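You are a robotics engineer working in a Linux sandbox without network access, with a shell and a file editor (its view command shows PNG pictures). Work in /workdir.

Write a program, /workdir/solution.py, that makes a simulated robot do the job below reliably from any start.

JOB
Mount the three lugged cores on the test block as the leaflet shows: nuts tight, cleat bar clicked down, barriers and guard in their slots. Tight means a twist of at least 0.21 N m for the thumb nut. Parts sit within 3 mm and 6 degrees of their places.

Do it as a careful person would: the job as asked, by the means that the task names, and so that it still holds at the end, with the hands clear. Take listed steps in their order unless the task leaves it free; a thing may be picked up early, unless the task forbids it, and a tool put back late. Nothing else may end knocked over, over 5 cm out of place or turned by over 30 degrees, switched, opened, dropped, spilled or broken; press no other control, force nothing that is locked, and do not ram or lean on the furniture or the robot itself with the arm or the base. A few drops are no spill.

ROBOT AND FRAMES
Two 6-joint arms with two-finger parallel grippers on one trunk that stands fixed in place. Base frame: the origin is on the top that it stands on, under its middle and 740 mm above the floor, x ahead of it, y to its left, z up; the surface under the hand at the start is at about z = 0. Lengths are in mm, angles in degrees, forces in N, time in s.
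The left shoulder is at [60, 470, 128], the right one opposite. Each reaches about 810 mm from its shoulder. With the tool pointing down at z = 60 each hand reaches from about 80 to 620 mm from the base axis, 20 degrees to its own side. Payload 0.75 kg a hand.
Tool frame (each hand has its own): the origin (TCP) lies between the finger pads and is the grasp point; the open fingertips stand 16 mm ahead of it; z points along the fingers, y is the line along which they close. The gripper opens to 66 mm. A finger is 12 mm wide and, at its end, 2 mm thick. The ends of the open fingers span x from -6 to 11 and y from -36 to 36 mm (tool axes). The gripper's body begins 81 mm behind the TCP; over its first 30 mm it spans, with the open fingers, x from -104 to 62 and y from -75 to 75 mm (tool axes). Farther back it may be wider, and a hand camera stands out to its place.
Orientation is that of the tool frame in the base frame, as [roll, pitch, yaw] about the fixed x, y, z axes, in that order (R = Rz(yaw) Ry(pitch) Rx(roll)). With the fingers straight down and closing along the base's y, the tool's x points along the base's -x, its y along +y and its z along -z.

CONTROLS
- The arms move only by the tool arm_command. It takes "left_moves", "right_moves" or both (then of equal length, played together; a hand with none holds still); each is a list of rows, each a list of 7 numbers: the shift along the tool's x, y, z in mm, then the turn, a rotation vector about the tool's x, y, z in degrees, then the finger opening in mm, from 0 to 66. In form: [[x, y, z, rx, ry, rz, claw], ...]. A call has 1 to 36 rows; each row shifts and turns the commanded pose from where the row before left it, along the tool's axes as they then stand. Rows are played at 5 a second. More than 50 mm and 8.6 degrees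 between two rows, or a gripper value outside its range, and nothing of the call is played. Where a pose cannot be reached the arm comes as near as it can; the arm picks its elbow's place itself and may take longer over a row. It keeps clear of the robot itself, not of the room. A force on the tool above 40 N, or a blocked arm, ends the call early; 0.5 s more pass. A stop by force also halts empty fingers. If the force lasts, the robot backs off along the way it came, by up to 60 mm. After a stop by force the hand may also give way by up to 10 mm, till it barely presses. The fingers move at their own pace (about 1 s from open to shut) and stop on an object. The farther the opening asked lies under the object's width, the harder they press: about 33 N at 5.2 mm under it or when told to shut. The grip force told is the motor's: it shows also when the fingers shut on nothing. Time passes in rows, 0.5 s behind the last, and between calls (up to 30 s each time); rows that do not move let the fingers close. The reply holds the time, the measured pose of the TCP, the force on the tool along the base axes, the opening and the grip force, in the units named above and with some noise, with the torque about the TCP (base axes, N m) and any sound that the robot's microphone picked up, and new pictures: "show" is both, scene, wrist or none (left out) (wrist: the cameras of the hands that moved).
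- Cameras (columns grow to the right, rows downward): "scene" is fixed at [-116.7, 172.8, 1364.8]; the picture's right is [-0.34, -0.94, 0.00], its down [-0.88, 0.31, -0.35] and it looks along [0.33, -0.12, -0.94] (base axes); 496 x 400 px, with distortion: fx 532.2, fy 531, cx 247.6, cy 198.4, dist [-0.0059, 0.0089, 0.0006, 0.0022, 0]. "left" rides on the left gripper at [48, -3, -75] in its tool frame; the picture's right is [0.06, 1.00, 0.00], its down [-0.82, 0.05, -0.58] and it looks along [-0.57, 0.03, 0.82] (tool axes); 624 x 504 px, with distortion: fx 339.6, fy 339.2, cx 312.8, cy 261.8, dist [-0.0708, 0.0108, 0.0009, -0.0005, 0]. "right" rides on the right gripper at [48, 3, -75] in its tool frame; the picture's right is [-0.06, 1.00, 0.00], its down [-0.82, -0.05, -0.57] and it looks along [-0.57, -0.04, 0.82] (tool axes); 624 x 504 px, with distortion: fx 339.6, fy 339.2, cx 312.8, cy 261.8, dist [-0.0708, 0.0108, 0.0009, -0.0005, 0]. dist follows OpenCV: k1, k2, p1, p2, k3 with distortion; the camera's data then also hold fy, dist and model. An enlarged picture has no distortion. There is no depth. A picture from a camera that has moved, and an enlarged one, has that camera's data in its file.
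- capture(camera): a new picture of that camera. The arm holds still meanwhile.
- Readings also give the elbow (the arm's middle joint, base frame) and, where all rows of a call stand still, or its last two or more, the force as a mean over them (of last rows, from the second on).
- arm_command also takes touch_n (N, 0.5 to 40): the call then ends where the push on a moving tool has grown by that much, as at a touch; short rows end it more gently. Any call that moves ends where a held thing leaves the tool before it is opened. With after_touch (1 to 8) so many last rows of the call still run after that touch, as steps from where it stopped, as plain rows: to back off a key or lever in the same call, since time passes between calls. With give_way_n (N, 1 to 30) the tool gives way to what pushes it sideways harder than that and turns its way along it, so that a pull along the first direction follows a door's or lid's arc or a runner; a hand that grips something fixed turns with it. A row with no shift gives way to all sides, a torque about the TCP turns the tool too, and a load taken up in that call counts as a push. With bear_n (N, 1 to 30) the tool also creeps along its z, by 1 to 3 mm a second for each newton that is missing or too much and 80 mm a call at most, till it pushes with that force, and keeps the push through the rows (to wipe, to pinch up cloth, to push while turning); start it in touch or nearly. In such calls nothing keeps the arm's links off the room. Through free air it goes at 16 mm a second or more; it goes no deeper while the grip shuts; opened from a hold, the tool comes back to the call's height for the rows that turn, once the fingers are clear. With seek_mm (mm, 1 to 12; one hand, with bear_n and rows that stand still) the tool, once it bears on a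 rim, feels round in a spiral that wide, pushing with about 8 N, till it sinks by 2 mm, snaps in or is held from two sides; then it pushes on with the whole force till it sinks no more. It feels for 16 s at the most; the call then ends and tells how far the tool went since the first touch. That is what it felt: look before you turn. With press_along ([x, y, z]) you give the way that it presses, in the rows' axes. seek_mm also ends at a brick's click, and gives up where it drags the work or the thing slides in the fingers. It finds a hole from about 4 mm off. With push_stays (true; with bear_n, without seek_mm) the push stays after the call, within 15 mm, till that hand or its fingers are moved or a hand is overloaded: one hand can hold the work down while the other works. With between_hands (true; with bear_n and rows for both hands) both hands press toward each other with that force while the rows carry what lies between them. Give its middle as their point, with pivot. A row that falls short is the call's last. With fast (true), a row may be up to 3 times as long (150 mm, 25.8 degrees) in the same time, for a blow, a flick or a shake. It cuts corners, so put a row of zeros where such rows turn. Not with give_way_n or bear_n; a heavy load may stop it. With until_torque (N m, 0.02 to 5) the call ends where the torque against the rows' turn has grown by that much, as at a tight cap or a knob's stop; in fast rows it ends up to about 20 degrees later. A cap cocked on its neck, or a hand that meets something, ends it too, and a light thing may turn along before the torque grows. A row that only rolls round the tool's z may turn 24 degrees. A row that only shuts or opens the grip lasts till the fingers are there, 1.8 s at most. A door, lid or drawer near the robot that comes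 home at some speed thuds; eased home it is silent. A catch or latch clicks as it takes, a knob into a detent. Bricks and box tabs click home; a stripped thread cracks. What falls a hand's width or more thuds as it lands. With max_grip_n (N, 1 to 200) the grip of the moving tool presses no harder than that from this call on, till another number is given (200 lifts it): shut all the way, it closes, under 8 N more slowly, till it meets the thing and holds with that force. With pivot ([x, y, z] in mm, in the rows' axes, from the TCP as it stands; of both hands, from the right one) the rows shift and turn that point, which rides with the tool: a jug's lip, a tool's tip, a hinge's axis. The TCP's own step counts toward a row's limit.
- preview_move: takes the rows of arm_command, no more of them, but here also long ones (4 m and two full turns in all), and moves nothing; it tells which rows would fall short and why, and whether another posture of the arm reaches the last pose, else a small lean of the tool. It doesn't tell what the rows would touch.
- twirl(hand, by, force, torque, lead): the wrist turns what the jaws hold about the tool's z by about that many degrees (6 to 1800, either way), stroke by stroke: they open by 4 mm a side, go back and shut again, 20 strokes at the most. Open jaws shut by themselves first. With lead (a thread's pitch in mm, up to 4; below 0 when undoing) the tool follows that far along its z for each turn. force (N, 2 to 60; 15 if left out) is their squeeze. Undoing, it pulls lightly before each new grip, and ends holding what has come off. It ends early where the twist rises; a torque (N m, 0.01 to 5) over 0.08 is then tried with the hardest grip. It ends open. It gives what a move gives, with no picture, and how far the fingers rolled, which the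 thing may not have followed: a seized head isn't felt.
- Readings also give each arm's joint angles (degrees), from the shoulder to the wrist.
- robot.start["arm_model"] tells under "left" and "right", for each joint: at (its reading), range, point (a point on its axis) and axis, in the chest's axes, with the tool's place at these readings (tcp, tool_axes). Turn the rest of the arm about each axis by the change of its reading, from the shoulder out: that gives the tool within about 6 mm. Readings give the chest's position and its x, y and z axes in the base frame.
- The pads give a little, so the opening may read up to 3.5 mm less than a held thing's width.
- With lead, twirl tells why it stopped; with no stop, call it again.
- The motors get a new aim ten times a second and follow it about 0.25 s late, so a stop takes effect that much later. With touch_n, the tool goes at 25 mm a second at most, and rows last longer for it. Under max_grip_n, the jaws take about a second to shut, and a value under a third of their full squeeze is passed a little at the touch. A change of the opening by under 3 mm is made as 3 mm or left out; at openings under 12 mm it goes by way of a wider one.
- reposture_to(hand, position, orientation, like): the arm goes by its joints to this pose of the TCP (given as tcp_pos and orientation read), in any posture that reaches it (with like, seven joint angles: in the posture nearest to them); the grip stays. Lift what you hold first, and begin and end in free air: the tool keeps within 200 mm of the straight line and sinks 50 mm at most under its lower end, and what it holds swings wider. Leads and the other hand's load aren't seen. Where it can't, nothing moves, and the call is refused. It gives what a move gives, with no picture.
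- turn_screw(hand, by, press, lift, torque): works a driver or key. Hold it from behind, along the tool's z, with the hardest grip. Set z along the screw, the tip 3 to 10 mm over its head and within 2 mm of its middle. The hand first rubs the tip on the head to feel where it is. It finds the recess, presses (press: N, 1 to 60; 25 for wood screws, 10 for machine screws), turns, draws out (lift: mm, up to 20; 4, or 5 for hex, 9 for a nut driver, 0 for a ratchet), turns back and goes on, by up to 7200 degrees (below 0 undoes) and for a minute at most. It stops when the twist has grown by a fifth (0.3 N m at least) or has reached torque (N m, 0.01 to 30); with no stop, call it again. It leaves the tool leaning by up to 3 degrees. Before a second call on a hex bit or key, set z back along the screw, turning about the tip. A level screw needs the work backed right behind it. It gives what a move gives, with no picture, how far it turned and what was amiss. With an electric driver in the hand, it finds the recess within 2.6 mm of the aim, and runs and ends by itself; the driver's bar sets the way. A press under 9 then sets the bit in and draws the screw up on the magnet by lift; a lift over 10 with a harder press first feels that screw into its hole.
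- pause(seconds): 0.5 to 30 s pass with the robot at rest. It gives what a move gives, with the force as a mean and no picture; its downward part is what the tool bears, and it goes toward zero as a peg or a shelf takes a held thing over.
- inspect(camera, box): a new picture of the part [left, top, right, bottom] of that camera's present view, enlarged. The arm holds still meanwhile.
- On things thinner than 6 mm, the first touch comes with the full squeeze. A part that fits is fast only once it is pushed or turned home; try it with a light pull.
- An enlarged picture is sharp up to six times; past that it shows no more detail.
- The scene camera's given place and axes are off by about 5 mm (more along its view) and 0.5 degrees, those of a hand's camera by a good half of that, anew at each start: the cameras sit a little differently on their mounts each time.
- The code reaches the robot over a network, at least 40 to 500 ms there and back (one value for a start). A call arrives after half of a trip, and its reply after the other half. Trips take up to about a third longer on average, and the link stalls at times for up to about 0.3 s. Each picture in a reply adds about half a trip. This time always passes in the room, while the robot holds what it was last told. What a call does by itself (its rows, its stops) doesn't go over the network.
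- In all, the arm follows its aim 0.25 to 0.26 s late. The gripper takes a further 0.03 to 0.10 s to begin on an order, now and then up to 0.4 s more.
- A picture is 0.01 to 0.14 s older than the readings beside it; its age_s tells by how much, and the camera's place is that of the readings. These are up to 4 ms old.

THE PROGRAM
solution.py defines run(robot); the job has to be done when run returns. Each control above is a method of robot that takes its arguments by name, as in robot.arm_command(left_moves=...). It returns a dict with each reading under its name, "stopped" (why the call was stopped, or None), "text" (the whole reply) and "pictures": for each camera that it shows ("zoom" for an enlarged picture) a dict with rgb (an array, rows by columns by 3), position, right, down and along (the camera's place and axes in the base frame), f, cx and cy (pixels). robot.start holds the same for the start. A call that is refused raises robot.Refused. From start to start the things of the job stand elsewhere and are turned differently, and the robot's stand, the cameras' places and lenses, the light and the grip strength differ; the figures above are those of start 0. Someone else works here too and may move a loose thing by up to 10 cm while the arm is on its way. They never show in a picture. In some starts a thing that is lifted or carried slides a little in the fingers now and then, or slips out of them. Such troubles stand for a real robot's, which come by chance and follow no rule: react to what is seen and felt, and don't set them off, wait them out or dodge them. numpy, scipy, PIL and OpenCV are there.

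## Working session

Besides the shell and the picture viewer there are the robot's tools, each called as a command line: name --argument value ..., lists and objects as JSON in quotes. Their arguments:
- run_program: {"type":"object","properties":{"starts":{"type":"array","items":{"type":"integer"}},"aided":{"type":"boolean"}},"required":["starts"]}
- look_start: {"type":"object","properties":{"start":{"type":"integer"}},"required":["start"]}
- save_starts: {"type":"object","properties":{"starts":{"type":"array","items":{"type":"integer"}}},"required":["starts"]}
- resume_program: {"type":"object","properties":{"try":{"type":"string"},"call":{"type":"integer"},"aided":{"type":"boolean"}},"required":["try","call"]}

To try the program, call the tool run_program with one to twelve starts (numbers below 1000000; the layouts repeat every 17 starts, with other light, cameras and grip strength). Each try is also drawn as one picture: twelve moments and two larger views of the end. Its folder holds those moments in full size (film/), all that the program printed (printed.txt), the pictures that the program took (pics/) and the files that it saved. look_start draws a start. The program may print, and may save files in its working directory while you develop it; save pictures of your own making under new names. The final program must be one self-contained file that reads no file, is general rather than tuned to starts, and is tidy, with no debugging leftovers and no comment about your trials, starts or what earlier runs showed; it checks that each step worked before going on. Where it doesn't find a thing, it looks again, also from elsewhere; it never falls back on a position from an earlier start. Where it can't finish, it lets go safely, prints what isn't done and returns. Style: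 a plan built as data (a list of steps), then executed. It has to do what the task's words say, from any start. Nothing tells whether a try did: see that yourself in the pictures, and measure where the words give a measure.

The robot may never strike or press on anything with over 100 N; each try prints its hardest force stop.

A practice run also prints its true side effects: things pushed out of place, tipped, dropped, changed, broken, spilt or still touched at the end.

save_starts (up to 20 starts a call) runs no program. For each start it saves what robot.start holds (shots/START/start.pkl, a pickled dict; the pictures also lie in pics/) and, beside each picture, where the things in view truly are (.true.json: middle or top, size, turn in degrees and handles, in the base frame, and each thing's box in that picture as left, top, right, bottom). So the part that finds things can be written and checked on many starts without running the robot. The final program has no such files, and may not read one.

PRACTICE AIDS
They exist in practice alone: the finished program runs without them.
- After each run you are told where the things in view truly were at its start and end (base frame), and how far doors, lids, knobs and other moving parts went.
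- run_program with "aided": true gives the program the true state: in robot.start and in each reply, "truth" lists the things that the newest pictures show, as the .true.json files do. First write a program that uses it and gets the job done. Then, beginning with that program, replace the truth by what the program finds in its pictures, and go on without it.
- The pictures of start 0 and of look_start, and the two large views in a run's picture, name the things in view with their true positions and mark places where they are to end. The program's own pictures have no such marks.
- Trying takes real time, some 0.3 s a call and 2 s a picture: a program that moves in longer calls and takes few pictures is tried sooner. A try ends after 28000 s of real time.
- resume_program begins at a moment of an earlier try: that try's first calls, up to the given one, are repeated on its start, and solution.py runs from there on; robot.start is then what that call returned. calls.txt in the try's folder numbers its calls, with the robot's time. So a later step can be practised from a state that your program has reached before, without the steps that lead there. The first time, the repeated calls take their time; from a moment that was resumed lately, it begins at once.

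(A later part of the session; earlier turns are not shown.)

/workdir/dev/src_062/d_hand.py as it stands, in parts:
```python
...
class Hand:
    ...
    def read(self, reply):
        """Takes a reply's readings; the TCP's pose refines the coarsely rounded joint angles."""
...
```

```bash
cd /workdir; python3 - <<'E'
import glob,re,collections
rows=[]
for f in sorted(glob.glob('runs/0[56]*/log.txt')):
    if int(f[5:8])<59: continue
    for l in open(f):
        if 'TIGHTEN' in l: sw=int(l.split(')')[1].split()[1]); h=float(l.split()[-1]); 
        if ' tight ' in l and '|' in l:
            n=len(l.split('|')[0].split(' fr ')[1].split())-2; tw=[float(x.split('/')[0]) for x in l.split('|')[1].split()]; fr=float(l.split(' fr ')[1].split()[0])
            rows.append((round(n*2*sw/360,1),h,sw,'True' in l,round((tw[-1]+tw[-2])/2-fr,2),f[5:18]))
print(len(rows),sorted(collections.Counter(round(r[0]*2)/2 for r in rows).items()))
print(sorted(rows)[-8:]); print(sorted(rows)[:6]); print(sorted(r[4] for r in rows)[:8],sorted(r[4] for r in rows)[-5:],sum(not r[3] for r in rows))
E
```

```text
107 [(2.5, 1), (3.0, 1), (5.5, 49), (6.0, 53), (6.5, 2), (10.0, 1)]
[(6.1, 7.0, 42, True, 0.44, '059_start2008'), (6.2, 7.0, 30, True, 0.35, '062_start2026'), (6.2, 7.0, 30, True, 0.36, '059_start2009'), (6.2, 7.0, 30, True, 0.37, '059_start2009'), (6.2, 7.0, 30, True, 0.37, '062_start2026'), (6.3, 7.0, 42, True, 0.51, '059_start2012'), (6.5, 7.0, 42, True, 0.37, '059_start2016'), (9.8, 3.0, 42, True, 0.34, '065_start2033')]
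[(2.6, 7.0, 42, True, 0.34, '062_start2019'), (3.0, 7.0, 42, False, -0.09, '062_start2019'), (5.6, 7.0, 42, True, 0.33, '062_start2021'), (5.6, 7.0, 42, True, 0.34, '059_start2006'), (5.6, 7.0, 42, True, 0.34, '059_start2011'), (5.6, 7.0, 42, True, 0.34, '062_start2020')]
[-0.09, 0.33, 0.33, 0.33, 0.33, 0.33, 0.33, 0.33] [0.45, 0.46, 0.47, 0.49, 0.51] 1
```

```bash
cd /workdir && cat dev/build.py && python3 dev/build.py && wc -l solution.py && awk 'length>120' solution.py | head && python3 -c "import ast;ast.parse(open('solution.py').read());print('ok')" && wc -l src/*.py
```

```text
"""build.py [dev]: writes solution.py"""
import glob,sys
if 'dev' in sys.argv:
    open('/workdir/solution.py','w').write("exec(open('/workdir/dev/harness.py').read())\n")
else:
    text='\n\n\n'.join(open(f).read().strip('\n') for f in sorted(glob.glob('/workdir/src/*.py')))+'\n'
    text='\n'.join(l.rstrip() for l in text.split('\n'))
    while '\n\n\n\n' in text: text=text.replace('\n\n\n\n','\n\n\n')
    open('/workdir/solution.py','w').write(text); compile(text,'solution.py','exec'); print(len(text.split('\n')),'lines')
2436 lines
2435 solution.py
ok
   170 src/a_geometry.py
   430 src/b_vision.py
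   207 src/c_shapes.py
   251 src/d_hand.py
   184 src/e_parts.py
   144 src/f_ways.py
    38 src/g_calibration.py
   371 src/h_bench.py
   155 src/i_routes.py
   236 src/j_handling.py
    95 src/j_tighten.py
   150 src/k_job.py
  2431 total
```

```bash
cd /workdir && sed -n 1,420p solution.py
```

```text
"""Mounts three lugged cores on the test block, as the leaflet shows.

The block is found from above and then serves as the target on which both arms and their cameras
are calibrated. Parts are found by colour and located by fitting edge models to the pictures.
PLAN lists the leaflet's steps; each is fetched, fitted and checked before the next one begins.
Lengths are in mm, angles in degrees, and poses are 4 x 4 matrices.
"""
import contextlib
import copy
import itertools
from dataclasses import dataclass, field, replace
from functools import cache, cached_property

import cv2
import numpy as np
from scipy import ndimage
from scipy.optimize import least_squares
from scipy.spatial.transform import Rotation

# ------------------------------------------------------------------------------------- geometry

X, Y, Z = np.eye(3)
NONE = np.zeros(3)


def unit(v):
    v = np.asarray(v, float)
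    return v / np.maximum(np.linalg.norm(v, axis=-1, keepdims=True), 1e-9)


def grid(*axes):
    """All combinations of the values along each axis, as rows."""
    return np.stack(np.meshgrid(*axes, indexing="ij"), -1).reshape(-1, len(axes)).astype(float)


def corners_of(boxes):
    return np.array([grid(*np.transpose(box)) for box in boxes])


def shift(x=0.0, y=0.0, z=0.0):
    pose = np.eye(4)
    pose[:3, 3] = x, y, z
    return pose


def turn(axis, degrees):
    """Rotation about the x, y or z axis (0, 1, 2)."""
    i, j = (axis + 1) % 3, (axis + 2) % 3
    c, s = np.cos(np.radians(degrees)), np.sin(np.radians(degrees))
    pose = np.eye(4)
    pose[i, i], pose[i, j], pose[j, i], pose[j, j] = c, -s, s, c
    return pose


def level(x, y, z, yaw):
    return shift(x, y, z) @ turn(2, yaw)


def about(point, pose):
    """The same turn, about another point than the origin."""
    return shift(*point) @ pose @ shift(*np.negative(point))


def inverse(pose):
    out = np.eye(4)
    out[:3, :3] = pose[:3, :3].T
    out[:3, 3] = -pose[:3, :3].T @ pose[:3, 3]
    return out


def apply(pose, points):
    return np.asarray(points, float) @ pose[:3, :3].T + pose[:3, 3]


def to_pose(twist):
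    """Pose from a shift and a rotation vector."""
    pose = shift(*twist[:3])
    pose[:3, :3] = cv2.Rodrigues(np.radians(np.asarray(twist[3:], float)))[0]
    return pose


def to_twist(pose):
    return np.r_[pose[:3, 3], Rotation.from_matrix(pose[:3, :3]).as_rotvec(degrees=True)]


def between(a, b):
    """Shift and turn from pose a to pose b, along a's axes."""
    return to_twist(inverse(a) @ b)


def gap(a, b):
    """Distance and angle between two poses."""
    twist = between(a, b)
    return np.linalg.norm(twist[:3]), np.linalg.norm(twist[3:])


def yaw_of(pose):
    return np.degrees(np.arctan2(pose[1, 0] - pose[0, 1], pose[0, 0] + pose[1, 1]))


def tilt_of(pose):
    return np.degrees(np.arccos(np.clip(pose[2, 2], -1, 1)))


def wrap(degrees, period=360.0):
    return (degrees + period / 2) % period - period / 2


def sureness(mm, degrees):
    """Information matrix of a pose that is known to within so many mm and degrees."""
    return np.diag(1 / np.r_[np.broadcast_to(mm, 3), np.broadcast_to(degrees, 3)] ** 2)


# ----------------------------------------------------------------------------------- kinematics

UPPER_ARM = np.array([59.55, 0.0, 300.0])
FOREARM = 300.0
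HAND_LENGTH = 199.8
JOINT_RANGE = np.array([[-76.3, -70, 22, -120, 8, -172], [63, 67, 165, 120, 123, 172]])


def arm_frames(shoulder, joints):
    """Frames at the shoulder (two), elbow, wrist (two) and TCP; joint i turns frame i."""
    waist = shift(*shoulder) @ turn(2, joints[0])
    upper = waist @ turn(1, joints[1])
    elbow = upper @ shift(*UPPER_ARM) @ turn(1, joints[2])
    roll = elbow @ shift(z=FOREARM) @ turn(2, joints[3])
    wrist = roll @ turn(1, joints[4])
    return waist, upper, elbow, roll, wrist, wrist @ turn(2, joints[5]) @ shift(z=HAND_LENGTH)


def arm_jacobian(frames, point):
    """Shift of a point of the tool, and the tool's turn, for one degree of each joint."""
    axes = np.array([frame[:3, k] for frame, k in zip(frames, (2, 1, 1, 2, 1, 2))])
    levers = point - np.array([frame[:3, 3] for frame in frames])
    return np.c_[np.cross(axes, levers) * np.pi / 180, axes].T


def wrist_jacobian(joints):
    """Shift of the wrist for one degree of each of the three big joints."""
    frames = arm_frames(NONE, joints)
    return arm_jacobian(frames, frames[4][:3, 3])[:3, :3]


def arm_loads(joints):
    """The torque, in N m, that the arm's own weight puts on each joint."""
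    frames, loads = arm_frames(NONE, joints), np.zeros(6)
    for link, kg, middle in ((1, 0.8, UPPER_ARM / 2), (2, 0.65, FOREARM / 2 * Z), (4, 1.0, 82 * Z)):
        rise = arm_jacobian(frames, apply(frames[link], middle))[2, :link + 1] * 0.18 / np.pi
        loads[:link + 1] -= 9.8 * kg * rise
    return loads


def arm_joints(shoulder, pose):
    """Joint angles, elbow up, that bring the TCP to the pose; None if it is too far away."""
    wrist = pose[:3, 3] - HAND_LENGTH * pose[:3, 2] - shoulder
    upper, bend = np.linalg.norm(UPPER_ARM), np.arctan2(UPPER_ARM[0], UPPER_ARM[2])
    cosine = (wrist @ wrist - upper ** 2 - FOREARM ** 2) / (2 * upper * FOREARM)
    if abs(cosine) > 1:
        return None
    elbow = np.arccos(cosine)
    lean = (np.arctan2(np.hypot(*wrist[:2]), wrist[2])
            - np.arctan2(FOREARM * np.sin(elbow), upper + FOREARM * cosine))
    arm = np.degrees([np.arctan2(wrist[1], wrist[0]), lean - bend, elbow + bend])
    rest = (turn(2, arm[0]) @ turn(1, arm[1] + arm[2])).T @ pose
    return np.r_[arm, np.degrees([np.arctan2(rest[1, 2], rest[0, 2]),
                                  np.arccos(np.clip(rest[2, 2], -1, 1)),
                                  np.arctan2(rest[2, 1], -rest[2, 0])])]


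# ------------------------------------------------------------------------------------- pictures

def ramp(values, zero, one):
    return np.clip((values - zero) / (one - zero), 0, 1)


class Picture:
    """A picture with its lens and the camera's pose in the base frame."""

    def __init__(self, data, table=None):
        self.table = table
        self.image = np.asarray(data["rgb"], np.float32)
        self.height, self.width = self.image.shape[:2]
        self.focal = np.array([data["f"], data.get("fy", data["f"])], float)
        self.centre = np.array([data["cx"], data["cy"]], float)
        self.distortion = np.asarray(data.get("dist", np.zeros(5)), float)
        left, _, right = np.linalg.svd(np.array([data["right"], data["down"], data["along"]]).T)
        self.pose = shift(*data["position"])
        self.pose[:3, :3] = left @ right
        self.hidden = np.zeros((self.height, self.width), np.uint8)

    def project(self, points):
        """Pixels of points given in the camera's frame."""
        depth = np.maximum(points[..., 2], 1.0)
        x, y = np.clip(points[..., 0] / depth, -1.6, 1.6), np.clip(points[..., 1] / depth, -1.6, 1.6)
        k1, k2, p1, p2, k3 = self.distortion
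        r2 = x * x + y * y
        scale = 1 + r2 * (k1 + r2 * (k2 + r2 * k3))
        bent = np.stack([x * scale + 2 * p1 * x * y + p2 * (r2 + 2 * x * x),
                         y * scale + p1 * (r2 + 2 * y * y) + 2 * p2 * x * y], -1)
        return bent * self.focal + self.centre

    def pixels(self, points):
        """Pixels of points given in the base frame."""
        return self.project(apply(inverse(self.pose), points))

    def shows(self, pixels, margin=3):
        u, v = np.round(pixels[..., 0]).astype(int), np.round(pixels[..., 1]).astype(int)
        inside = (u >= margin) & (u < self.width - margin) & (v >= margin) & (v < self.height - margin)
        return inside & (self.hidden[v.clip(0, self.height - 1), u.clip(0, self.width - 1)] == 0)

    def colours(self, pixels):
        grid = pixels.astype(np.float32)
        return cv2.remap(self.image, grid[..., 0], grid[..., 1], cv2.INTER_LINEAR,
                         borderMode=cv2.BORDER_REPLICATE)

    def hide(self, bodies):
        """Marks convex bodies, given by their corners in the base frame, as hiding the view."""
        for corners in apply(inverse(self.pose), bodies):
            if corners[:, 2].min() > 10:
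                hull = cv2.convexHull(np.round(self.project(corners)).astype(np.int32))
                cv2.fillConvexPoly(self.hidden, hull, 1)

    def without(self, bodies):
        """A copy with some more bodies masked."""
        picture = copy.copy(self)
        picture.hidden = self.hidden.copy()
        picture.hide(bodies)
        return picture

    def changes_since(self, earlier):
        """A copy that shows only what differs from an earlier picture of the same fixed camera."""
        now, then = (np.log(cv2.GaussianBlur(view.image / view.table, (0, 0), 1) + 0.1) for view in (self, earlier))
        picture = copy.copy(self)
        picture.hidden = cv2.erode(np.uint8(abs(now - then).max(2) < 0.12), np.ones((3, 3)))
        return picture

    def table_colour(self):
        """The commonest of the bright colours where the table is in view."""
        pixels = self.pixels(grid(np.arange(60, 480, 6), np.arange(-450, 450, 6), [0]))
        colours = self.colours(pixels[self.shows(pixels)][None])[0]
        return np.median(colours[colours[:, 1] > 0.65 * np.percentile(colours[:, 1], 90)], axis=0)

    @cached_property
    def paints(self):
        """For each paint, how much each pixel looks like it, judged against the table's colour."""
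        r, g, b = np.log(cv2.GaussianBlur(self.image, (0, 0), 0.6) / self.table + 0.04).transpose(2, 0, 1)
        red, blue, light = r - g, b - g, (r + g + b) / 3
        green = ramp(red, -0.08, -0.22) * ramp(blue, 0.25, 0.1)
        wood = ramp(red, 0.03, 0.09) * ramp(red, 0.36, 0.26) * ramp(blue, -0.45, -0.3) * ramp(light, -0.05, -0.15)
        return {"red": ramp(red, 0.3, 0.6) * ramp(r, -0.7, -0.45),
                "yellow": ramp(0.4 * light - blue, 0.07, 0.2) * ramp(red, 0.55, 0.4) * ramp(red, -0.25, -0.1),
                "blue": ramp(blue, 0.25, 0.45) * ramp(red, -0.08, -0.22),
                "green": green, "wood": wood, "wood or green": np.minimum(wood + green, 1),
                "dark": ramp(light, -0.22, -0.42),
                "black": ramp(light, -0.3, -0.55) * ramp(abs(red + 0.05), 0.3, 0.17) * ramp(blue, -0.2, -0.05),
                "white": ramp(blue, 0.025, 0.075) * ramp(light, -0.45, -0.25) * ramp(abs(red), 0.3, 0.2)}


# ---------------------------------------------------------------------------------- edge models

BRIGHT, DARK, EITHER = np.ones(3), -np.ones(3), NONE


class Shape:
    """Points along the visible edges of a rigid thing, and boxes that fill it, in its own frame.

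    Each point has a tangent, an outward direction, the colour step expected from outside to
    inside, and the normals of the two faces that meet there. An outline point counts where just
    one of these faces is seen, any other point where both are. A point with a radius stands for
    the outline of a tube round it.
    """

    def __init__(self, skin=0.0):
        self.skin = skin
        self.table = np.zeros((0, 20))
        self.boxes = np.zeros((0, 2, 3))
        self.spots = []

    def add(self, points, tangent, out, step, faces, outline=False, radius=0.0):
        columns = [np.broadcast_to(v, points.shape) for v in (points, tangent, out, unit(step), *faces)]
        extra = np.broadcast_to([float(outline), radius], (len(points), 2))
        self.table = np.vstack([self.table, np.hstack(columns + [extra])])

    def line(self, a, b, count, out, step, faces=(Z, Z), outline=False, radius=0.0):
        a, b = np.array(a, float), np.array(b, float)
        points = a + (b - a) * np.linspace(0, 1, count + 2)[1:-1, None]
        self.add(points, unit(b - a), out, step, faces, outline, radius)

    def rectangle(self, centre, half, counts, step, face=Z):
        for along, across in ((0, 1), (1, 0)):
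            for sign in (-1, 1):
                out, reach = sign * np.eye(3)[across], half[along] * np.eye(3)[along]
                middle = np.array(centre) + half[across] * out
                self.line(middle - reach, middle + reach, counts[along], out, step, (face, face))

    def ring(self, centre, radius, count, step, axis=Z, slopes=(0, 0), outline=False):
        """A circle where two faces meet, whose normals lean outward from the axis by so many degrees."""
        first = unit(np.cross(axis, (0.3, 0.5, 0.8)))
        angles = np.linspace(0, 2 * np.pi, count, endpoint=False)[:, None]
        radial = np.cos(angles) * first + np.sin(angles) * np.cross(axis, first)
        faces = [np.cos(slope) * axis + np.sin(slope) * radial for slope in np.radians(slopes)]
        self.add(np.array(centre) + radius * radial, np.cross(axis, radial), sum(faces) if outline else radial,
                 step, faces, outline)

    def tube(self, a, b, radius, count, step):
        self.line(a, b, count, NONE, step, (NONE, NONE), radius=radius)
        self.line(b, a, count, NONE, step, (NONE, NONE), radius=radius)

    def slab(self, low, high, counts, step, chamfer=0.0):
        """The outline of a box with chamfered edges, with so many points along x, y and z."""
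        middle, half, axes = np.add(low, high) / 2, np.subtract(high, low) / 2, np.eye(3)
        for along, first, second in itertools.permutations(range(3)):
            for a, b in itertools.product((-1, 1), repeat=2):
                face, other = a * axes[first], b * axes[second]
                centre = middle + half[first] * face + (half[second] - chamfer) * other
                reach = (half[along] - chamfer) * axes[along]
                self.line(centre - reach, centre + reach, counts[along], face + other, step,
                          (face, unit(face + other)), True)
        self.fill(np.add(low, chamfer), np.subtract(high, chamfer))

    def fill(self, low, high):
        self.boxes = np.concatenate([self.boxes, [[low, high]]])

    def include(self, other, offset):
        self.table = np.vstack([self.table, other.table + np.r_[offset, np.zeros(17)]])
        self.boxes = np.concatenate([self.boxes, other.boxes + offset])

    @property
    def bulk(self):
        """Boxes that take in the whole thing."""
        return self.boxes + [[-self.skin], [self.skin]]

    @property
    def outer_box(self):
        return np.array([[self.bulk.min((0, 1)), self.bulk.max((0, 1))]])

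    def paint(self, paint, weight, xs, ys, z):
        """Spots that show a paint, or with a weight below zero, that don't."""
        points = grid(xs, ys, [z])
        self.spots += [(paint, weight / len(points), point) for point in points]

    @property
    def main_paints(self):
        totals = {}
        for paint, weight, _ in self.spots:
            totals[paint] = totals.get(paint, 0) + max(weight, 0)
        return [paint for paint, total in totals.items() if total > 0.25]

    def heights(self, pose):
        """The heights of the lowest and the highest edge point."""
        z = apply(pose, self.table[:, :3])[:, 2]
        girth = self.table[:, 19] * np.sqrt(np.maximum(1 - (self.table[:, 3:6] @ pose[2, :3]) ** 2, 0))
        return (z - girth).min(), (z + girth).max()

    def edges(self, eye):
        """Edge points, their outward directions and which of them face an eye."""
        points, tangent, out, _, first, second = np.split(self.table[:, :18], 6, axis=1)
        outline, radius = self.table[:, 18] > 0, self.table[:, 19:]
        ray = points - eye
        across = ray - tangent * np.sum(ray * tangent, 1, keepdims=True)
        sine = np.minimum(radius / np.linalg.norm(across, axis=1, keepdims=True), 0.9)
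        side = unit(np.cross(tangent, ray)) * np.sqrt(1 - sine ** 2) - unit(across) * sine
        a, b = -np.sum(unit(ray) * first, 1), -np.sum(unit(ray) * second, 1)
        facing = np.where(outline, a * b < 0, np.minimum(a, b) > 0.12) | (radius[:, 0] > 0)
        return points + radius * side, np.where(radius > 0, side, out), facing

    def covers(self, eye, points, grow):
        """Which points lie behind this thing, as seen from an eye."""
        ray = eye - points
        length = np.linalg.norm(ray, axis=1)
        ray = unit(ray) + 1e-9
        a = (self.boxes[:, None, 0] - grow - points) / ray
        b = (self.boxes[:, None, 1] + grow - points) / ray
        enter, leave = np.minimum(a, b).max(2), np.maximum(a, b).min(2)
        return ((leave > np.maximum(enter, 1.5)) & (enter < length)).any(0)


@dataclass
class Fit:
    """A pose fitted to pictures: how many edge points were in view, and how many were met."""
    pose: np.ndarray
    seen: int = 0
    met: int = 0
    information: np.ndarray = None

    @property
    def share(self):
        return self.met / max(self.seen, 1)

    @property
    def merit(self):
        return self.met * self.share

    def pixels_from(self, pose):
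        """About how many pixels the edges lie from where another pose has them."""
        twist = between(pose, self.pose)
        return 0.8 * np.sqrt(twist @ self.information @ twist / max(self.met, 1))


def seen_from(information, frame):
    """The information about a thing's pose, from what is known along the axes of a frame on it."""
    axes, to_frame = frame[:3, :3].T, np.zeros((6, 6))
    to_frame[:3, :3] = to_frame[3:, 3:] = axes
    to_frame[:3, 3:] = axes @ np.cross(np.eye(3), frame[:3, 3]).T * np.pi / 180
    return to_frame.T @ information @ to_frame


def edges_in_view(shape, pose, picture, others=()):
    """Rows, points, pixels and pixel normals of the shape's edge points that a picture shows."""
    to_camera = inverse(picture.pose) @ pose
    eye = inverse(to_camera)[:3, 3]
    points, out, facing = shape.edges(eye)
    rows = np.flatnonzero(facing)
    seen = apply(to_camera, points[rows])
    rows = rows[(seen[:, 2] > 15) & picture.shows(picture.project(seen))]
    rows = rows[~shape.covers(eye, points[rows], -0.3)]
    for other, place in others:
        there = inverse(place)
        rows = rows[~other.covers(apply(there, picture.pose[:3, 3]), apply(there @ pose, points[rows]), 1.0)]
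```

```bash
cd /workdir && sed -n 420,830p solution.py
```

```text
        rows = rows[~other.covers(apply(there, picture.pose[:3, 3]), apply(there @ pose, points[rows]), 1.0)]
    points = points[rows]
    pixels, ahead, outside = (picture.project(apply(to_camera, points + 0.1 * d))
                              for d in (NONE, shape.table[rows, 3:6], out[rows]))
    normals = unit(ahead - pixels)[:, ::-1] * (1, -1)
    normals *= np.where(np.sum(normals * (outside - pixels), 1) < 0, -1, 1)[:, None]
    return rows, points, pixels, normals


def nearest_steps(picture, pixels, normals, steps, reach):
    """Offset along each normal to the likeliest colour step of the expected kind, and its strength."""
    offsets = np.arange(-reach - 1.5, reach + 1.6, 0.5)
    line = pixels[:, None] + offsets[:, None] * normals[:, None]
    aside = (normals[:, ::-1] * (1, -1))[:, None]
    profile = sum(picture.colours(line + k * aside) for k in (-1, 0, 1)) / 3
    change, offsets = profile[:, :-4] - profile[:, 4:], offsets[2:-2]
    height = np.where(steps.any(1)[:, None], np.sum(change * steps[:, None], 2), np.linalg.norm(change, axis=2))
    strength = height / (np.linalg.norm(profile[:, :-4] + profile[:, 4:], axis=2) / 2 + 60)
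    peak = np.zeros(height.shape, bool)
    peak[:, 1:-1] = (height[:, 1:-1] >= height[:, :-2]) & (height[:, 1:-1] > height[:, 2:])
    merit = np.sqrt(np.where(peak & (strength > 0.04), strength, 0)) * np.exp(-0.5 * (offsets / reach) ** 2)
    i, j = np.arange(len(pixels)), merit.argmax(1).clip(1, len(offsets) - 2)
    before, top, after = height[i, j - 1], height[i, j], height[i, j + 1]
    fine = np.clip(0.5 * (before - after) / np.minimum(before - 2 * top + after, -1e-6), -1, 1)
    return offsets[j] + 0.5 * fine, np.where(merit[i, j] > 0, strength[i, j], 0)


def edge_jacobian(picture, to_camera, points, normals):
    """Pixels along the normals for each mm and degree that the thing moves along its own axes."""
    seen = apply(to_camera, points)
    pixels = picture.project(seen)
    slope = np.stack([np.sum((picture.project(seen + 0.01 * axis) - pixels) * normals, 1) / 0.01
                      for axis in to_camera[:3, :3].T], 1)
    return pixels, np.c_[slope, np.cross(points, slope) * np.pi / 180]


def fit_shape(shape, pictures, guess, prior, reaches=(8, 5, 3, 2), others=(), start=None):
    """Moves a shape from a guess, which is as sure as the prior, onto the edges in the pictures."""
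    pose = guess if start is None else start
    for reach in reaches:
        matches = []
        for picture in pictures:
            rows, points, pixels, normals = edges_in_view(shape, pose, picture, others)
            if len(rows):
                offsets, strength = nearest_steps(picture, pixels, normals, shape.table[rows, 9:12], reach)
                matches.append((picture, points, pixels + offsets[:, None] * normals, normals, strength))
        if not matches:
            return Fit(pose)
        strength = np.concatenate([match[4] for match in matches])
        for limit in np.geomspace(1.5 * reach, max(reach / 2.5, 1.1), 3):
            errors, slopes = [], []
            for picture, points, targets, normals, _ in matches:
                pixels, slope = edge_jacobian(picture, inverse(picture.pose) @ pose, points, normals)
                errors.append(np.sum((targets - pixels) * normals, 1))
                slopes.append(slope)
            errors, slopes = np.concatenate(errors), np.concatenate(slopes)
            weights = (np.minimum(strength / 0.12, 1) * np.maximum(1 - (errors / limit) ** 2, 0) ** 2
                       / max(0.8, limit / 2.5) ** 2)
            information = slopes.T @ (slopes * weights[:, None])
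            pull = slopes.T @ (weights * errors) - prior @ between(guess, pose)
            pose = pose @ to_pose(np.linalg.solve(information + prior, pull))
    return Fit(pose, len(errors), int(np.sum((strength > 0) & (abs(errors) < 1.1))), information)


# --------------------------------------------------------------------------------- colour search

def paint_scores(shape, picture, low, high, step, yaws, z):
    """Scores of a level shape at each yaw and place of a grid, and how much of it is in view."""
    border = int(max(np.hypot(*point[:2]) for _, _, point in shape.spots) / step) + 2
    counts = np.round(np.subtract(high, low) / step).astype(int) + 1
    xs, ys = (low[k] + step * np.arange(-border, counts[k] + border) for k in (0, 1))
    layers = {}
    for paint, height in {(paint, point[2]) for paint, _, point in shape.spots}:
        pixels = picture.pixels(grid(xs, ys, [z + height])).reshape(len(xs), len(ys), 2).astype(np.float32)
        shown = picture.shows(pixels).astype(np.float32)
        layers[paint, height] = np.stack([cv2.remap(picture.paints[paint].astype(np.float32), pixels, None,
                                                    cv2.INTER_LINEAR) * shown, shown])
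    sums = np.zeros((len(yaws), 2, *counts), np.float32)
    for total, yaw in zip(sums, yaws):
        places = apply(turn(2, yaw), [point for _, _, point in shape.spots])[:, :2]
        for (paint, weight, point), (i, j) in zip(shape.spots, np.round(places / step).astype(int) + border):
            layer = layers[paint, point[2]][:, i:i + counts[0], j:j + counts[1]]
            total += np.float32([weight, max(weight, 0)])[:, None, None] * layer
    return sums[:, 0], sums[:, 1]


def find_shape(shape, picture, low, high, step, yaws, z=0.0, count=1):
    """The likeliest level poses of a shape between two corners, each with its score, best first."""
    def rate(*area):
        score, shown = paint_scores(shape, picture, *area, z)
        return score / (0.3 + 0.7 * np.maximum(shown, 0.3))

    scores, turns, found = rate(low, high, step, yaws), np.arange(-4, 5), []
    for _ in range(count):
        k, i, j = np.unravel_index(scores.argmax(), scores.shape)
        corner, fine_yaws = np.add(low, (step * (i - 1), step * (j - 1))), yaws[k] + turns
        fine = rate(corner, corner + 2 * step, step / 3, fine_yaws)
        fine = cv2.blur(fine.transpose(1, 2, 0), (3, 3)).transpose(2, 0, 1) - 1e-4 * abs(turns)[:, None, None]
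        m, a, b = np.unravel_index(fine.argmax(), fine.shape)
        found.append((float(fine.max()), level(*corner + np.multiply((a, b), step / 3), z, fine_yaws[m])))
        near = int(26 / step)
        scores[:, max(i - near, 0):i + near + 1, max(j - near, 0):j + near + 1] = -1
    return sorted(found, key=lambda item: -item[0])


def paint_at(pictures, paint, points):
    """How well the pictures that have a clear view of each point agree that it shows a paint."""
    total = views = 0
    for picture in pictures:
        pixels = picture.pixels(points)
        u, v = np.moveaxis(np.round(pixels).astype(int).clip(0, (picture.width - 1, picture.height - 1)), -1, 0)
        clear = picture.shows(pixels)
        total, views = total + clear * picture.paints[paint][v, u], views + clear
    return (total / np.maximum(views, min(len(pictures), 2))) ** 2


def paint_blobs(shape, pictures, low, high):
    """Paints and points of the patches of a box that show one of a shape's paints, largest first."""
    axes = [np.arange(a, b + 1, 4) for a, b in zip(low, high)]
    points, blobs = grid(*axes), []
    for paint in shape.main_paints:
        painted = paint_at(pictures, paint, points).reshape([len(axis) for axis in axes]) > 0.3
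        labels = ndimage.label(painted, np.ones((3, 3, 3)))[0].ravel()
        blobs += [(paint, points[labels == label]) for label in np.flatnonzero(np.bincount(labels) > 7) if label]
    return sorted(blobs, key=lambda blob: -len(blob[1]))


def poses_on_blob(shape, pictures, blob, rests, count=70, swarm=1600):
    """Differing poses that put a shape's paints where the pictures have them.

    A swarm of poses climbs toward a better match; half of them lie in one of the given ways on the
    table, and the others in any way.
    """
    random, middle = np.random.default_rng(0), shape.outer_box[0].mean(0)
    paints, weights, spots = (np.array(column) for column in zip(*shape.spots))
    spots, level_ones = spots - middle, np.arange(swarm) < swarm // 2

    def rate(turns, places):
        points = places[:, None] + spots @ turns.transpose(0, 2, 1)
        lowest = (places[:, None, 2] + turns[:, 2] @ (corners_of(shape.boxes).reshape(-1, 3) - middle).T).min(1)
        return np.minimum(lowest + 2, 0) / 20 + sum(
            paint_at(pictures, paint, points[:, paints == paint]) @ weights[paints == paint] for paint in set(paints))

    lying = np.array([turn(2, random.uniform(0, 360)) @ rests[k % len(rests)] for k in range(swarm)])
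    turns = np.where(level_ones[:, None, None], lying[:, :3, :3], Rotation.random(swarm, random).as_matrix())
    anchors = random.choice(spots[(paints == blob[0]) & (weights > 0)], swarm)
    places = random.choice(blob[1], swarm) - (turns @ anchors[..., None])[..., 0]
    places[level_ones, 2] = lying[level_ones, 2] @ np.r_[middle, 1]
    scores, freedom = rate(turns, places), np.where(level_ones[:, None], (12, 12, 0, 0, 0, 20), (9, 9, 9, 15, 15, 15))
    for scale in np.geomspace(1, 0.1, 30):
        steps = random.normal(size=(swarm, 6)) * freedom * scale
        tried = Rotation.from_rotvec(steps[:, 3:], degrees=True).as_matrix() @ turns, places + steps[:, :3]
        rated = rate(*tried)
        better = rated > scores
        turns[better], places[better], scores[better] = tried[0][better], tried[1][better], rated[better]
    marks, poses = np.c_[places / 14, turns[..., 2] / 0.3], []
    while len(poses) < count and scores.max() > 0.1:
        best = scores.argmax()
        poses.append(shift(*places[best] - turns[best] @ middle))
        poses[-1][:3, :3] = turns[best]
        scores[np.linalg.norm(marks - marks[best], axis=1) < 1] = 0
    return poses


def fit_anyhow(shape, pictures, starts, lookalikes, others):
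    """The best fit from many starts, tried again from all round that one; overlaps count against a fit."""
    random, middle = np.random.default_rng(0), shift(*shape.outer_box[0].mean(0))
    prior, around = seen_from(sureness(10, 20), middle), solids([(pose, other.boxes) for other, pose in others])

    def merit(fit):
        room = min(clearance(solids([(fit.pose, shape.boxes)]), around), shape.heights(fit.pose)[0])
        return fit.merit * (1 - 0.3 * ramp(room, -1.5, -4) - 0.3 * ramp(room, 6, 12))

    fits = [fit_shape(shape, pictures, start, prior, (12, 8, 5, 3, 2), others) for start in starts]
    best = max(fits, key=merit, default=Fit(np.eye(4)))
    fits += [fit_shape(shape, pictures, best.pose @ alike, prior, (8, 5, 3, 2), others) for alike in lookalikes]
    for _ in range(3):
        fits.sort(key=merit, reverse=True)
        fits += [fit_shape(shape, pictures, fit.pose @ middle @ to_pose(random.normal(size=6) * (2, 2, 2, 8, 8, 8))
                           @ inverse(middle), prior, (8, 5, 3, 2, 2), others) for fit in fits[:4] * 2]
    return max(fits, key=merit, default=best)


# --------------------------------------------------------------------------------------- things

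STEP_TO = {"red": (2, -1, -1), "yellow": (1, 0.8, -1.8), "blue": (-1, -0.4, 1.4),
           "brass": (1, 0.2, -1.55), "green": (-1, 1, 0), "wood": (0.4, -1, -0.6)}
PHASES = {"red": -75.0, "yellow": 0.0, "blue": 75.0}
STUD_Y, SEAT_Z = 45.0, 32.0
SADDLE_Y, SADDLE_TOP, PIN_X = -60.0, 50.0, 37.5
INNER_SLOT, OUTER_SLOT, SLOT_FLOOR, SLOT_TOP = 37.5, 112.5, 12.0, 26.0
LUG_HOLE, LUG_THICKNESS, HOLDER_SLOT = 63.0, 4.0, 30.0


def block_shape():
    """The test block: x along the row of studs, y toward the studs, z up from the table."""
    shape = Shape(1)
    shape.rectangle((0, 0, 9.7), (130, 94.95), (24, 18), DARK)
    shape.fill((-130, -95, 0), (130, 95, 9))
    for (paint, x), step in zip(PHASES.items(), ((120, 15, 17), (130, 120, 0), (-20, 20, 92))):
        shape.rectangle((x, -22, 12.55), (14.15, 14.15), (7, 7), step)
        shape.ring((x, STUD_Y, 31.7), 11.8, 24, (1, 0.5, -1.5))
        shape.ring((x, STUD_Y, 45.5), 2.85, 10, BRIGHT)
        shape.fill((x - 3.5, STUD_Y - 3.5, 0), (x + 3.5, STUD_Y + 3.5, 44))
        shape.fill((x - 11, STUD_Y - 11, 0), (x + 11, STUD_Y + 11, 29))
        shape.paint(paint, 0.12, (x - 7, x + 7), (-28, -16), 12)
        shape.paint("yellow", 0.05, (x - 6, x + 6), (STUD_Y,), SEAT_Z)
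    for side in (-1, 1):
        for x in (side * INNER_SLOT, side * OUTER_SLOT):
            shape.rectangle((x, STUD_Y, SLOT_TOP), (6.3, 39.2), (2, 14), BRIGHT)
            shape.rectangle((x, STUD_Y, SLOT_TOP), (4.1, 37.15), (2, 14), DARK)
            shape.fill((x - 6, STUD_Y - 39, 0), (x + 6, STUD_Y + 39, SLOT_TOP - 1))
        shape.ring((side * PIN_X, SADDLE_Y, 61.2), 2.5, 12, BRIGHT)
        shape.fill((side * PIN_X - 3, SADDLE_Y - 3, 0), (side * PIN_X + 3, SADDLE_Y + 3, 60))
        for x, half, count in ((side * 37.5, 25.4, 12), (side * 94.9, 7.8, 4)):
            shape.rectangle((x, SADDLE_Y, 50.35), (half, 9.1), (count, 4), BRIGHT)
            shape.fill((x - half, SADDLE_Y - 9, 0), (x + half, SADDLE_Y + 9, SADDLE_TOP - 1))
    shape.paint("dark", 0.3, (-120, -50, 50, 120), (-88, -25, -3), 12)
    shape.paint("dark", 0.19, (-95, -56, -19, 19, 56, 95), (88,), 12)
    shape.paint("dark", -0.25, (-141, 141), (-70, 0, 70), 12)
    shape.paint("dark", -0.25, (-100, 0, 100), (-106, 106), 12)
    return shape


def core_shape(paint):
    """A core: y toward the lug, z up from its underside."""
    shape, step = Shape(2.5), STEP_TO[paint]
    shape.tube((0, -75, 9), (0, 10.5, 9), 8.85, 24, step)
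    shape.ring((0, -75, 9), 8.3, 24, step, -Y, (0, 90), outline=True)
    shape.ring((0, 10.5, 9), 8.3, 24, step, Y, (0, 90), outline=True)
    shape.ring((0, 10.5, 9), 8.3, 24, step, Y, (0, 90))
    shape.rectangle((0, 60.2, 3.5), (10.6, 14.3), (6, 8), EITHER)
    shape.ring((0, LUG_HOLE, 3.5), 5.0, 16, DARK)
    shape.fill((-6, -74, 3), (6, 40, 15))
    shape.fill((-10, 46, 0), (10, 74, 2.5))
    shape.paint(paint, 0.85, (-3, 3), np.linspace(-69, 5, 5), 12)
    shape.paint(paint, -0.6, (-15, 15), (-65, -32, 0), 12)
    shape.paint(paint, -0.6, (0,), (-83, -90, 19, 28), 12)
    shape.paint("white", 0.15, (-7, 7), (51, 70), 4)
    return shape


def nut_shape():
    """A thumb nut: z up from its hub to its knurled head."""
    shape, step = Shape(1), STEP_TO["brass"]
    shape.ring((0, 0, 18), 13.2, 40, step, Z, (0, 45), outline=True)
    shape.ring((0, 0, 16.8), 14.4, 40, step, Z, (45, 90), outline=True)
    shape.ring((0, 0, 6.4), 14.4, 40, step, -Z, (0, 90), outline=True)
    shape.tube((0, 0, 6.4), (0, 0, 16.8), 14.4, 5, step)
    shape.ring((0, 0, 17.8), 4.9, 16, DARK)
    shape.ring((0, 0, 0), 8.6, 30, EITHER, -Z, (0, 90), outline=True)
    shape.tube((0, 0, 0.5), (0, 0, 6), 8.9, 2, EITHER)
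    shape.ring((0, 0, 0.5), 4.4, 16, DARK, -Z)
    for x, y in ((0.7, 0.7), (0.92, 0.38), (0.38, 0.92)):
        for radius, low, high in ((14.2, 6.6, 17), (8.4, 0.8, 7)):
            shape.fill((-x * radius, -y * radius, low), (x * radius, y * radius, high))
    for angle in np.radians(np.arange(0, 360, 45)):
        shape.paint("yellow", 1 / 8, (10 * np.cos(angle),), (10 * np.sin(angle),), 16)
        shape.paint("yellow", -2 / 8, (23 * np.cos(angle),), (23 * np.sin(angle),), 12)
    return shape


def bar_shape():
    """The cleat bar: x along it."""
    shape = Shape(1)
    shape.slab((-104.7, -11, 0.5), (104.7, 11, 11), (40, 4, 0), DARK)
    shape.rectangle((0, 0, 24), (20, 6), (10, 3), BRIGHT)
    shape.fill((-21, -7, 5), (21, 7, 22))
    for side in (-1, 1):
        shape.ring((side * PIN_X, 0, 11), 5.5, 16, DARK)
        shape.line((-104, side * 11, 11), (104, side * 11, 11), 40, side * Y, BRIGHT, (Z, side * Y))
    shape.paint("black", 1, np.linspace(-98, 98, 8), (-5, 5), 8)
    shape.paint("black", -0.8, np.linspace(-90, 90, 5), (-20, 20), 8)
    shape.paint("black", -0.5, (-114, 114), (0,), 8)
    return shape


def barrier_shape():
    """A barrier: x across it, z up from its foot."""
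    shape = Shape(0.5)
    shape.slab((-1.9, -34.8, 0), (1.9, 34.8, 59.8), (1, 16, 14), STEP_TO["green"], 0.4)
    shape.rectangle((0, 0, 60), (1.35, 34.4), (0, 8), BRIGHT)
    for z in (58, 45, 30):
        shape.paint("green", 1 / 3, (0,), np.linspace(-30, 30, 5), z)
    return shape


def guard_shape():
    """The guard: x from leg to leg, z up from its feet."""
    shape = Shape(2)
    shape.slab((-25, -8, 70), (25, 8, 94), (16, 10, 8), DARK, 3)
    for side in (-1, 1):
        shape.rectangle((0, side * 31, 70.2), (112, 3), (20, 0), STEP_TO["yellow"])
        shape.fill((side * OUTER_SLOT - 2, -35, 0), (side * OUTER_SLOT + 2, 35, 66))
    shape.fill((-114, -35, 66), (114, 35, 68))
    shape.paint("yellow", 0.7, np.linspace(-106, 106, 6), (-31, 31), 70)
    shape.paint("yellow", -0.5, np.linspace(-90, 90, 3), (-43, -19, 19, 43), 70)
    shape.paint("yellow", -0.2, (-120, 120), (-31, 31), 70)
    shape.paint("black", 0.3, (-18, 0, 18), (-3, 3), 85)
    shape.paint("black", -0.2, (-42, 42), (0,), 85)
    return shape


def fallen_core_shape(paint):
    shape = core_shape(paint)
    shape.rectangle((0, 60.2, 0.3), (10.6, 14.3), (6, 8), EITHER, -Z)
    shape.ring((0, LUG_HOLE, 0.3), 5.0, 16, DARK, -Z)
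    return shape


def fallen_bar_shape():
    shape = bar_shape()
    shape.slab((-22, -8, 11), (22, 8, 24), (10, 3, 3), DARK, 2)
    for side in (-1, 1):
        shape.ring((side * PIN_X, 0, 0.5), 5.5, 16, EITHER, -Z)
    return shape


def fallen_barrier_shape():
    shape = Shape(0.5)
    shape.slab((-1.9, -34.8, 0.2), (1.9, 34.8, 59.8), (0, 16, 14), STEP_TO["green"], 0.4)
    for z in (5, 30, 55):
        shape.paint("green", 1 / 3, (0,), (-29, 0, 29), z)
    return shape


def fallen_guard_shape():
    shape = guard_shape()
    shape.slab((-114.5, -35, 66), (114.5, 35, 70), (24, 0, 0), EITHER, 0.3)
    for side in (-1, 1):
        shape.slab((side * OUTER_SLOT - 2, -35, 0), (side * OUTER_SLOT + 2, 35, 66), (0, 10, 10), EITHER, 0.3)
    return shape


def holder_shape():
    """The barriers' holder: its slots lie across x."""
    shape = Shape(1)
    shape.slab((-60, -45, 0), (60, 45, 12), (24, 18, 0), STEP_TO["wood"], 0.5)
    for x in (-HOLDER_SLOT, HOLDER_SLOT):
        shape.rectangle((x, 0, SLOT_TOP), (4.1, 37.15), (2, 10), DARK)
        shape.fill((x - 6, -39, 0), (x + 6, 39, SLOT_TOP - 1))
    for paint, inside, around in (("wood", 0.3, -0.45), ("wood or green", 0.6, -0.25)):
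        shape.paint(paint, inside, (-52, -8, 8, 52), (-37, -12, 12, 37), 12)
        shape.paint(paint, around, (-69, 69), (-30, 0, 30), 12)
        shape.paint(paint, around, (-45, 0, 45), (-54, 54), 12)
    shape.paint("green", 0.2, (-HOLDER_SLOT, HOLDER_SLOT), (-28, -10, 10, 28), 66)
    return shape


def stocked_holder_shape():
    shape, barrier = holder_shape(), barrier_shape()
    for x in (-HOLDER_SLOT, HOLDER_SLOT):
        shape.include(barrier, (x, 0, SLOT_FLOOR))
    return shape


def leaflet_shape():
    """The leaflet on its stand: x along it, its face looking toward -y."""
    shape = Shape(6)
    for share in (0.02, 0.2, 0.47, 0.8, 0.97):
        y, z = -86 + 150 * share, round(265 * share)
        shape.paint("white", 0.2, np.linspace(-204, 204, 9), (y,), z)
        shape.paint("white", -0.15, (-222, 222), (y,), z)
    shape.paint("white", -0.4, np.linspace(-180, 180, 5), (-98,), 0)
    shape.paint("white", -0.2, np.linspace(-180, 180, 5), (72,), 278)
    for low, high in itertools.pairwise(265 * np.linspace(0, 1, 16) ** 1.3):
        shape.fill((-210, -96 + 150 * low / 265, low), (210, 96, high))
    return shape


FINGER_TIP = 16.0


def finger_corners(opening, side):
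    """Along a finger's outline in its camera: the outer edge, the tip and the inner edge."""
    corners = np.array([(14.4, 16.15, -14), (8.8, 1.65, 16), (8.8, 0, 16), (-1.1, 0, 16), (-20.85, 5.4, -39)])
    return (corners + (0, opening / 2, 0)) * (1, side, 1)


def fingers_shape(opening):
    shape = Shape()
    for side in (-1, 1):
        outer, back, front, rear, inner = finger_corners(opening, side)
        shape.line(outer, back, 16, X, DARK, (-Z, -Z))
        shape.line(back, front, 2, X, DARK, (-Z, -Z))
        shape.line(front, rear, 8, -side * Y, DARK, (-Z, -Z))
        shape.line(rear, inner, 24, -side * Y, DARK, (X, X))
    return shape


# ---------------------------------------------------------------------------------------- hands

DOWN = turn(1, 180)
OPEN, LIFT = 66.0, 55.0
SAG = np.array([0, 0.15, 0.14, 0.8, 0.8, 0])
RUN_UP = np.array([0.9, 0, 1.7])
LINK_BOXES = ([[(-50, -50, -60), (50, 50, 35)]],
              [[(-30, -45, -20), (30, 45, 300)], [(-30, -55, 265), (100, 55, 340)]],
              [[(-25, -45, 0), (25, 45, 200)]],
              [[(-25, -50, -100), (25, 50, 25)]],
              [[(-30, -50, 0), (60, 50, 75)]])


class Trouble(Exception):
    """Something that keeps a step from going on as planned, and how often it is worth putting up with."""

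    def __init__(self, text, patience=6):
        super().__init__(text)
        self.patience = patience
```

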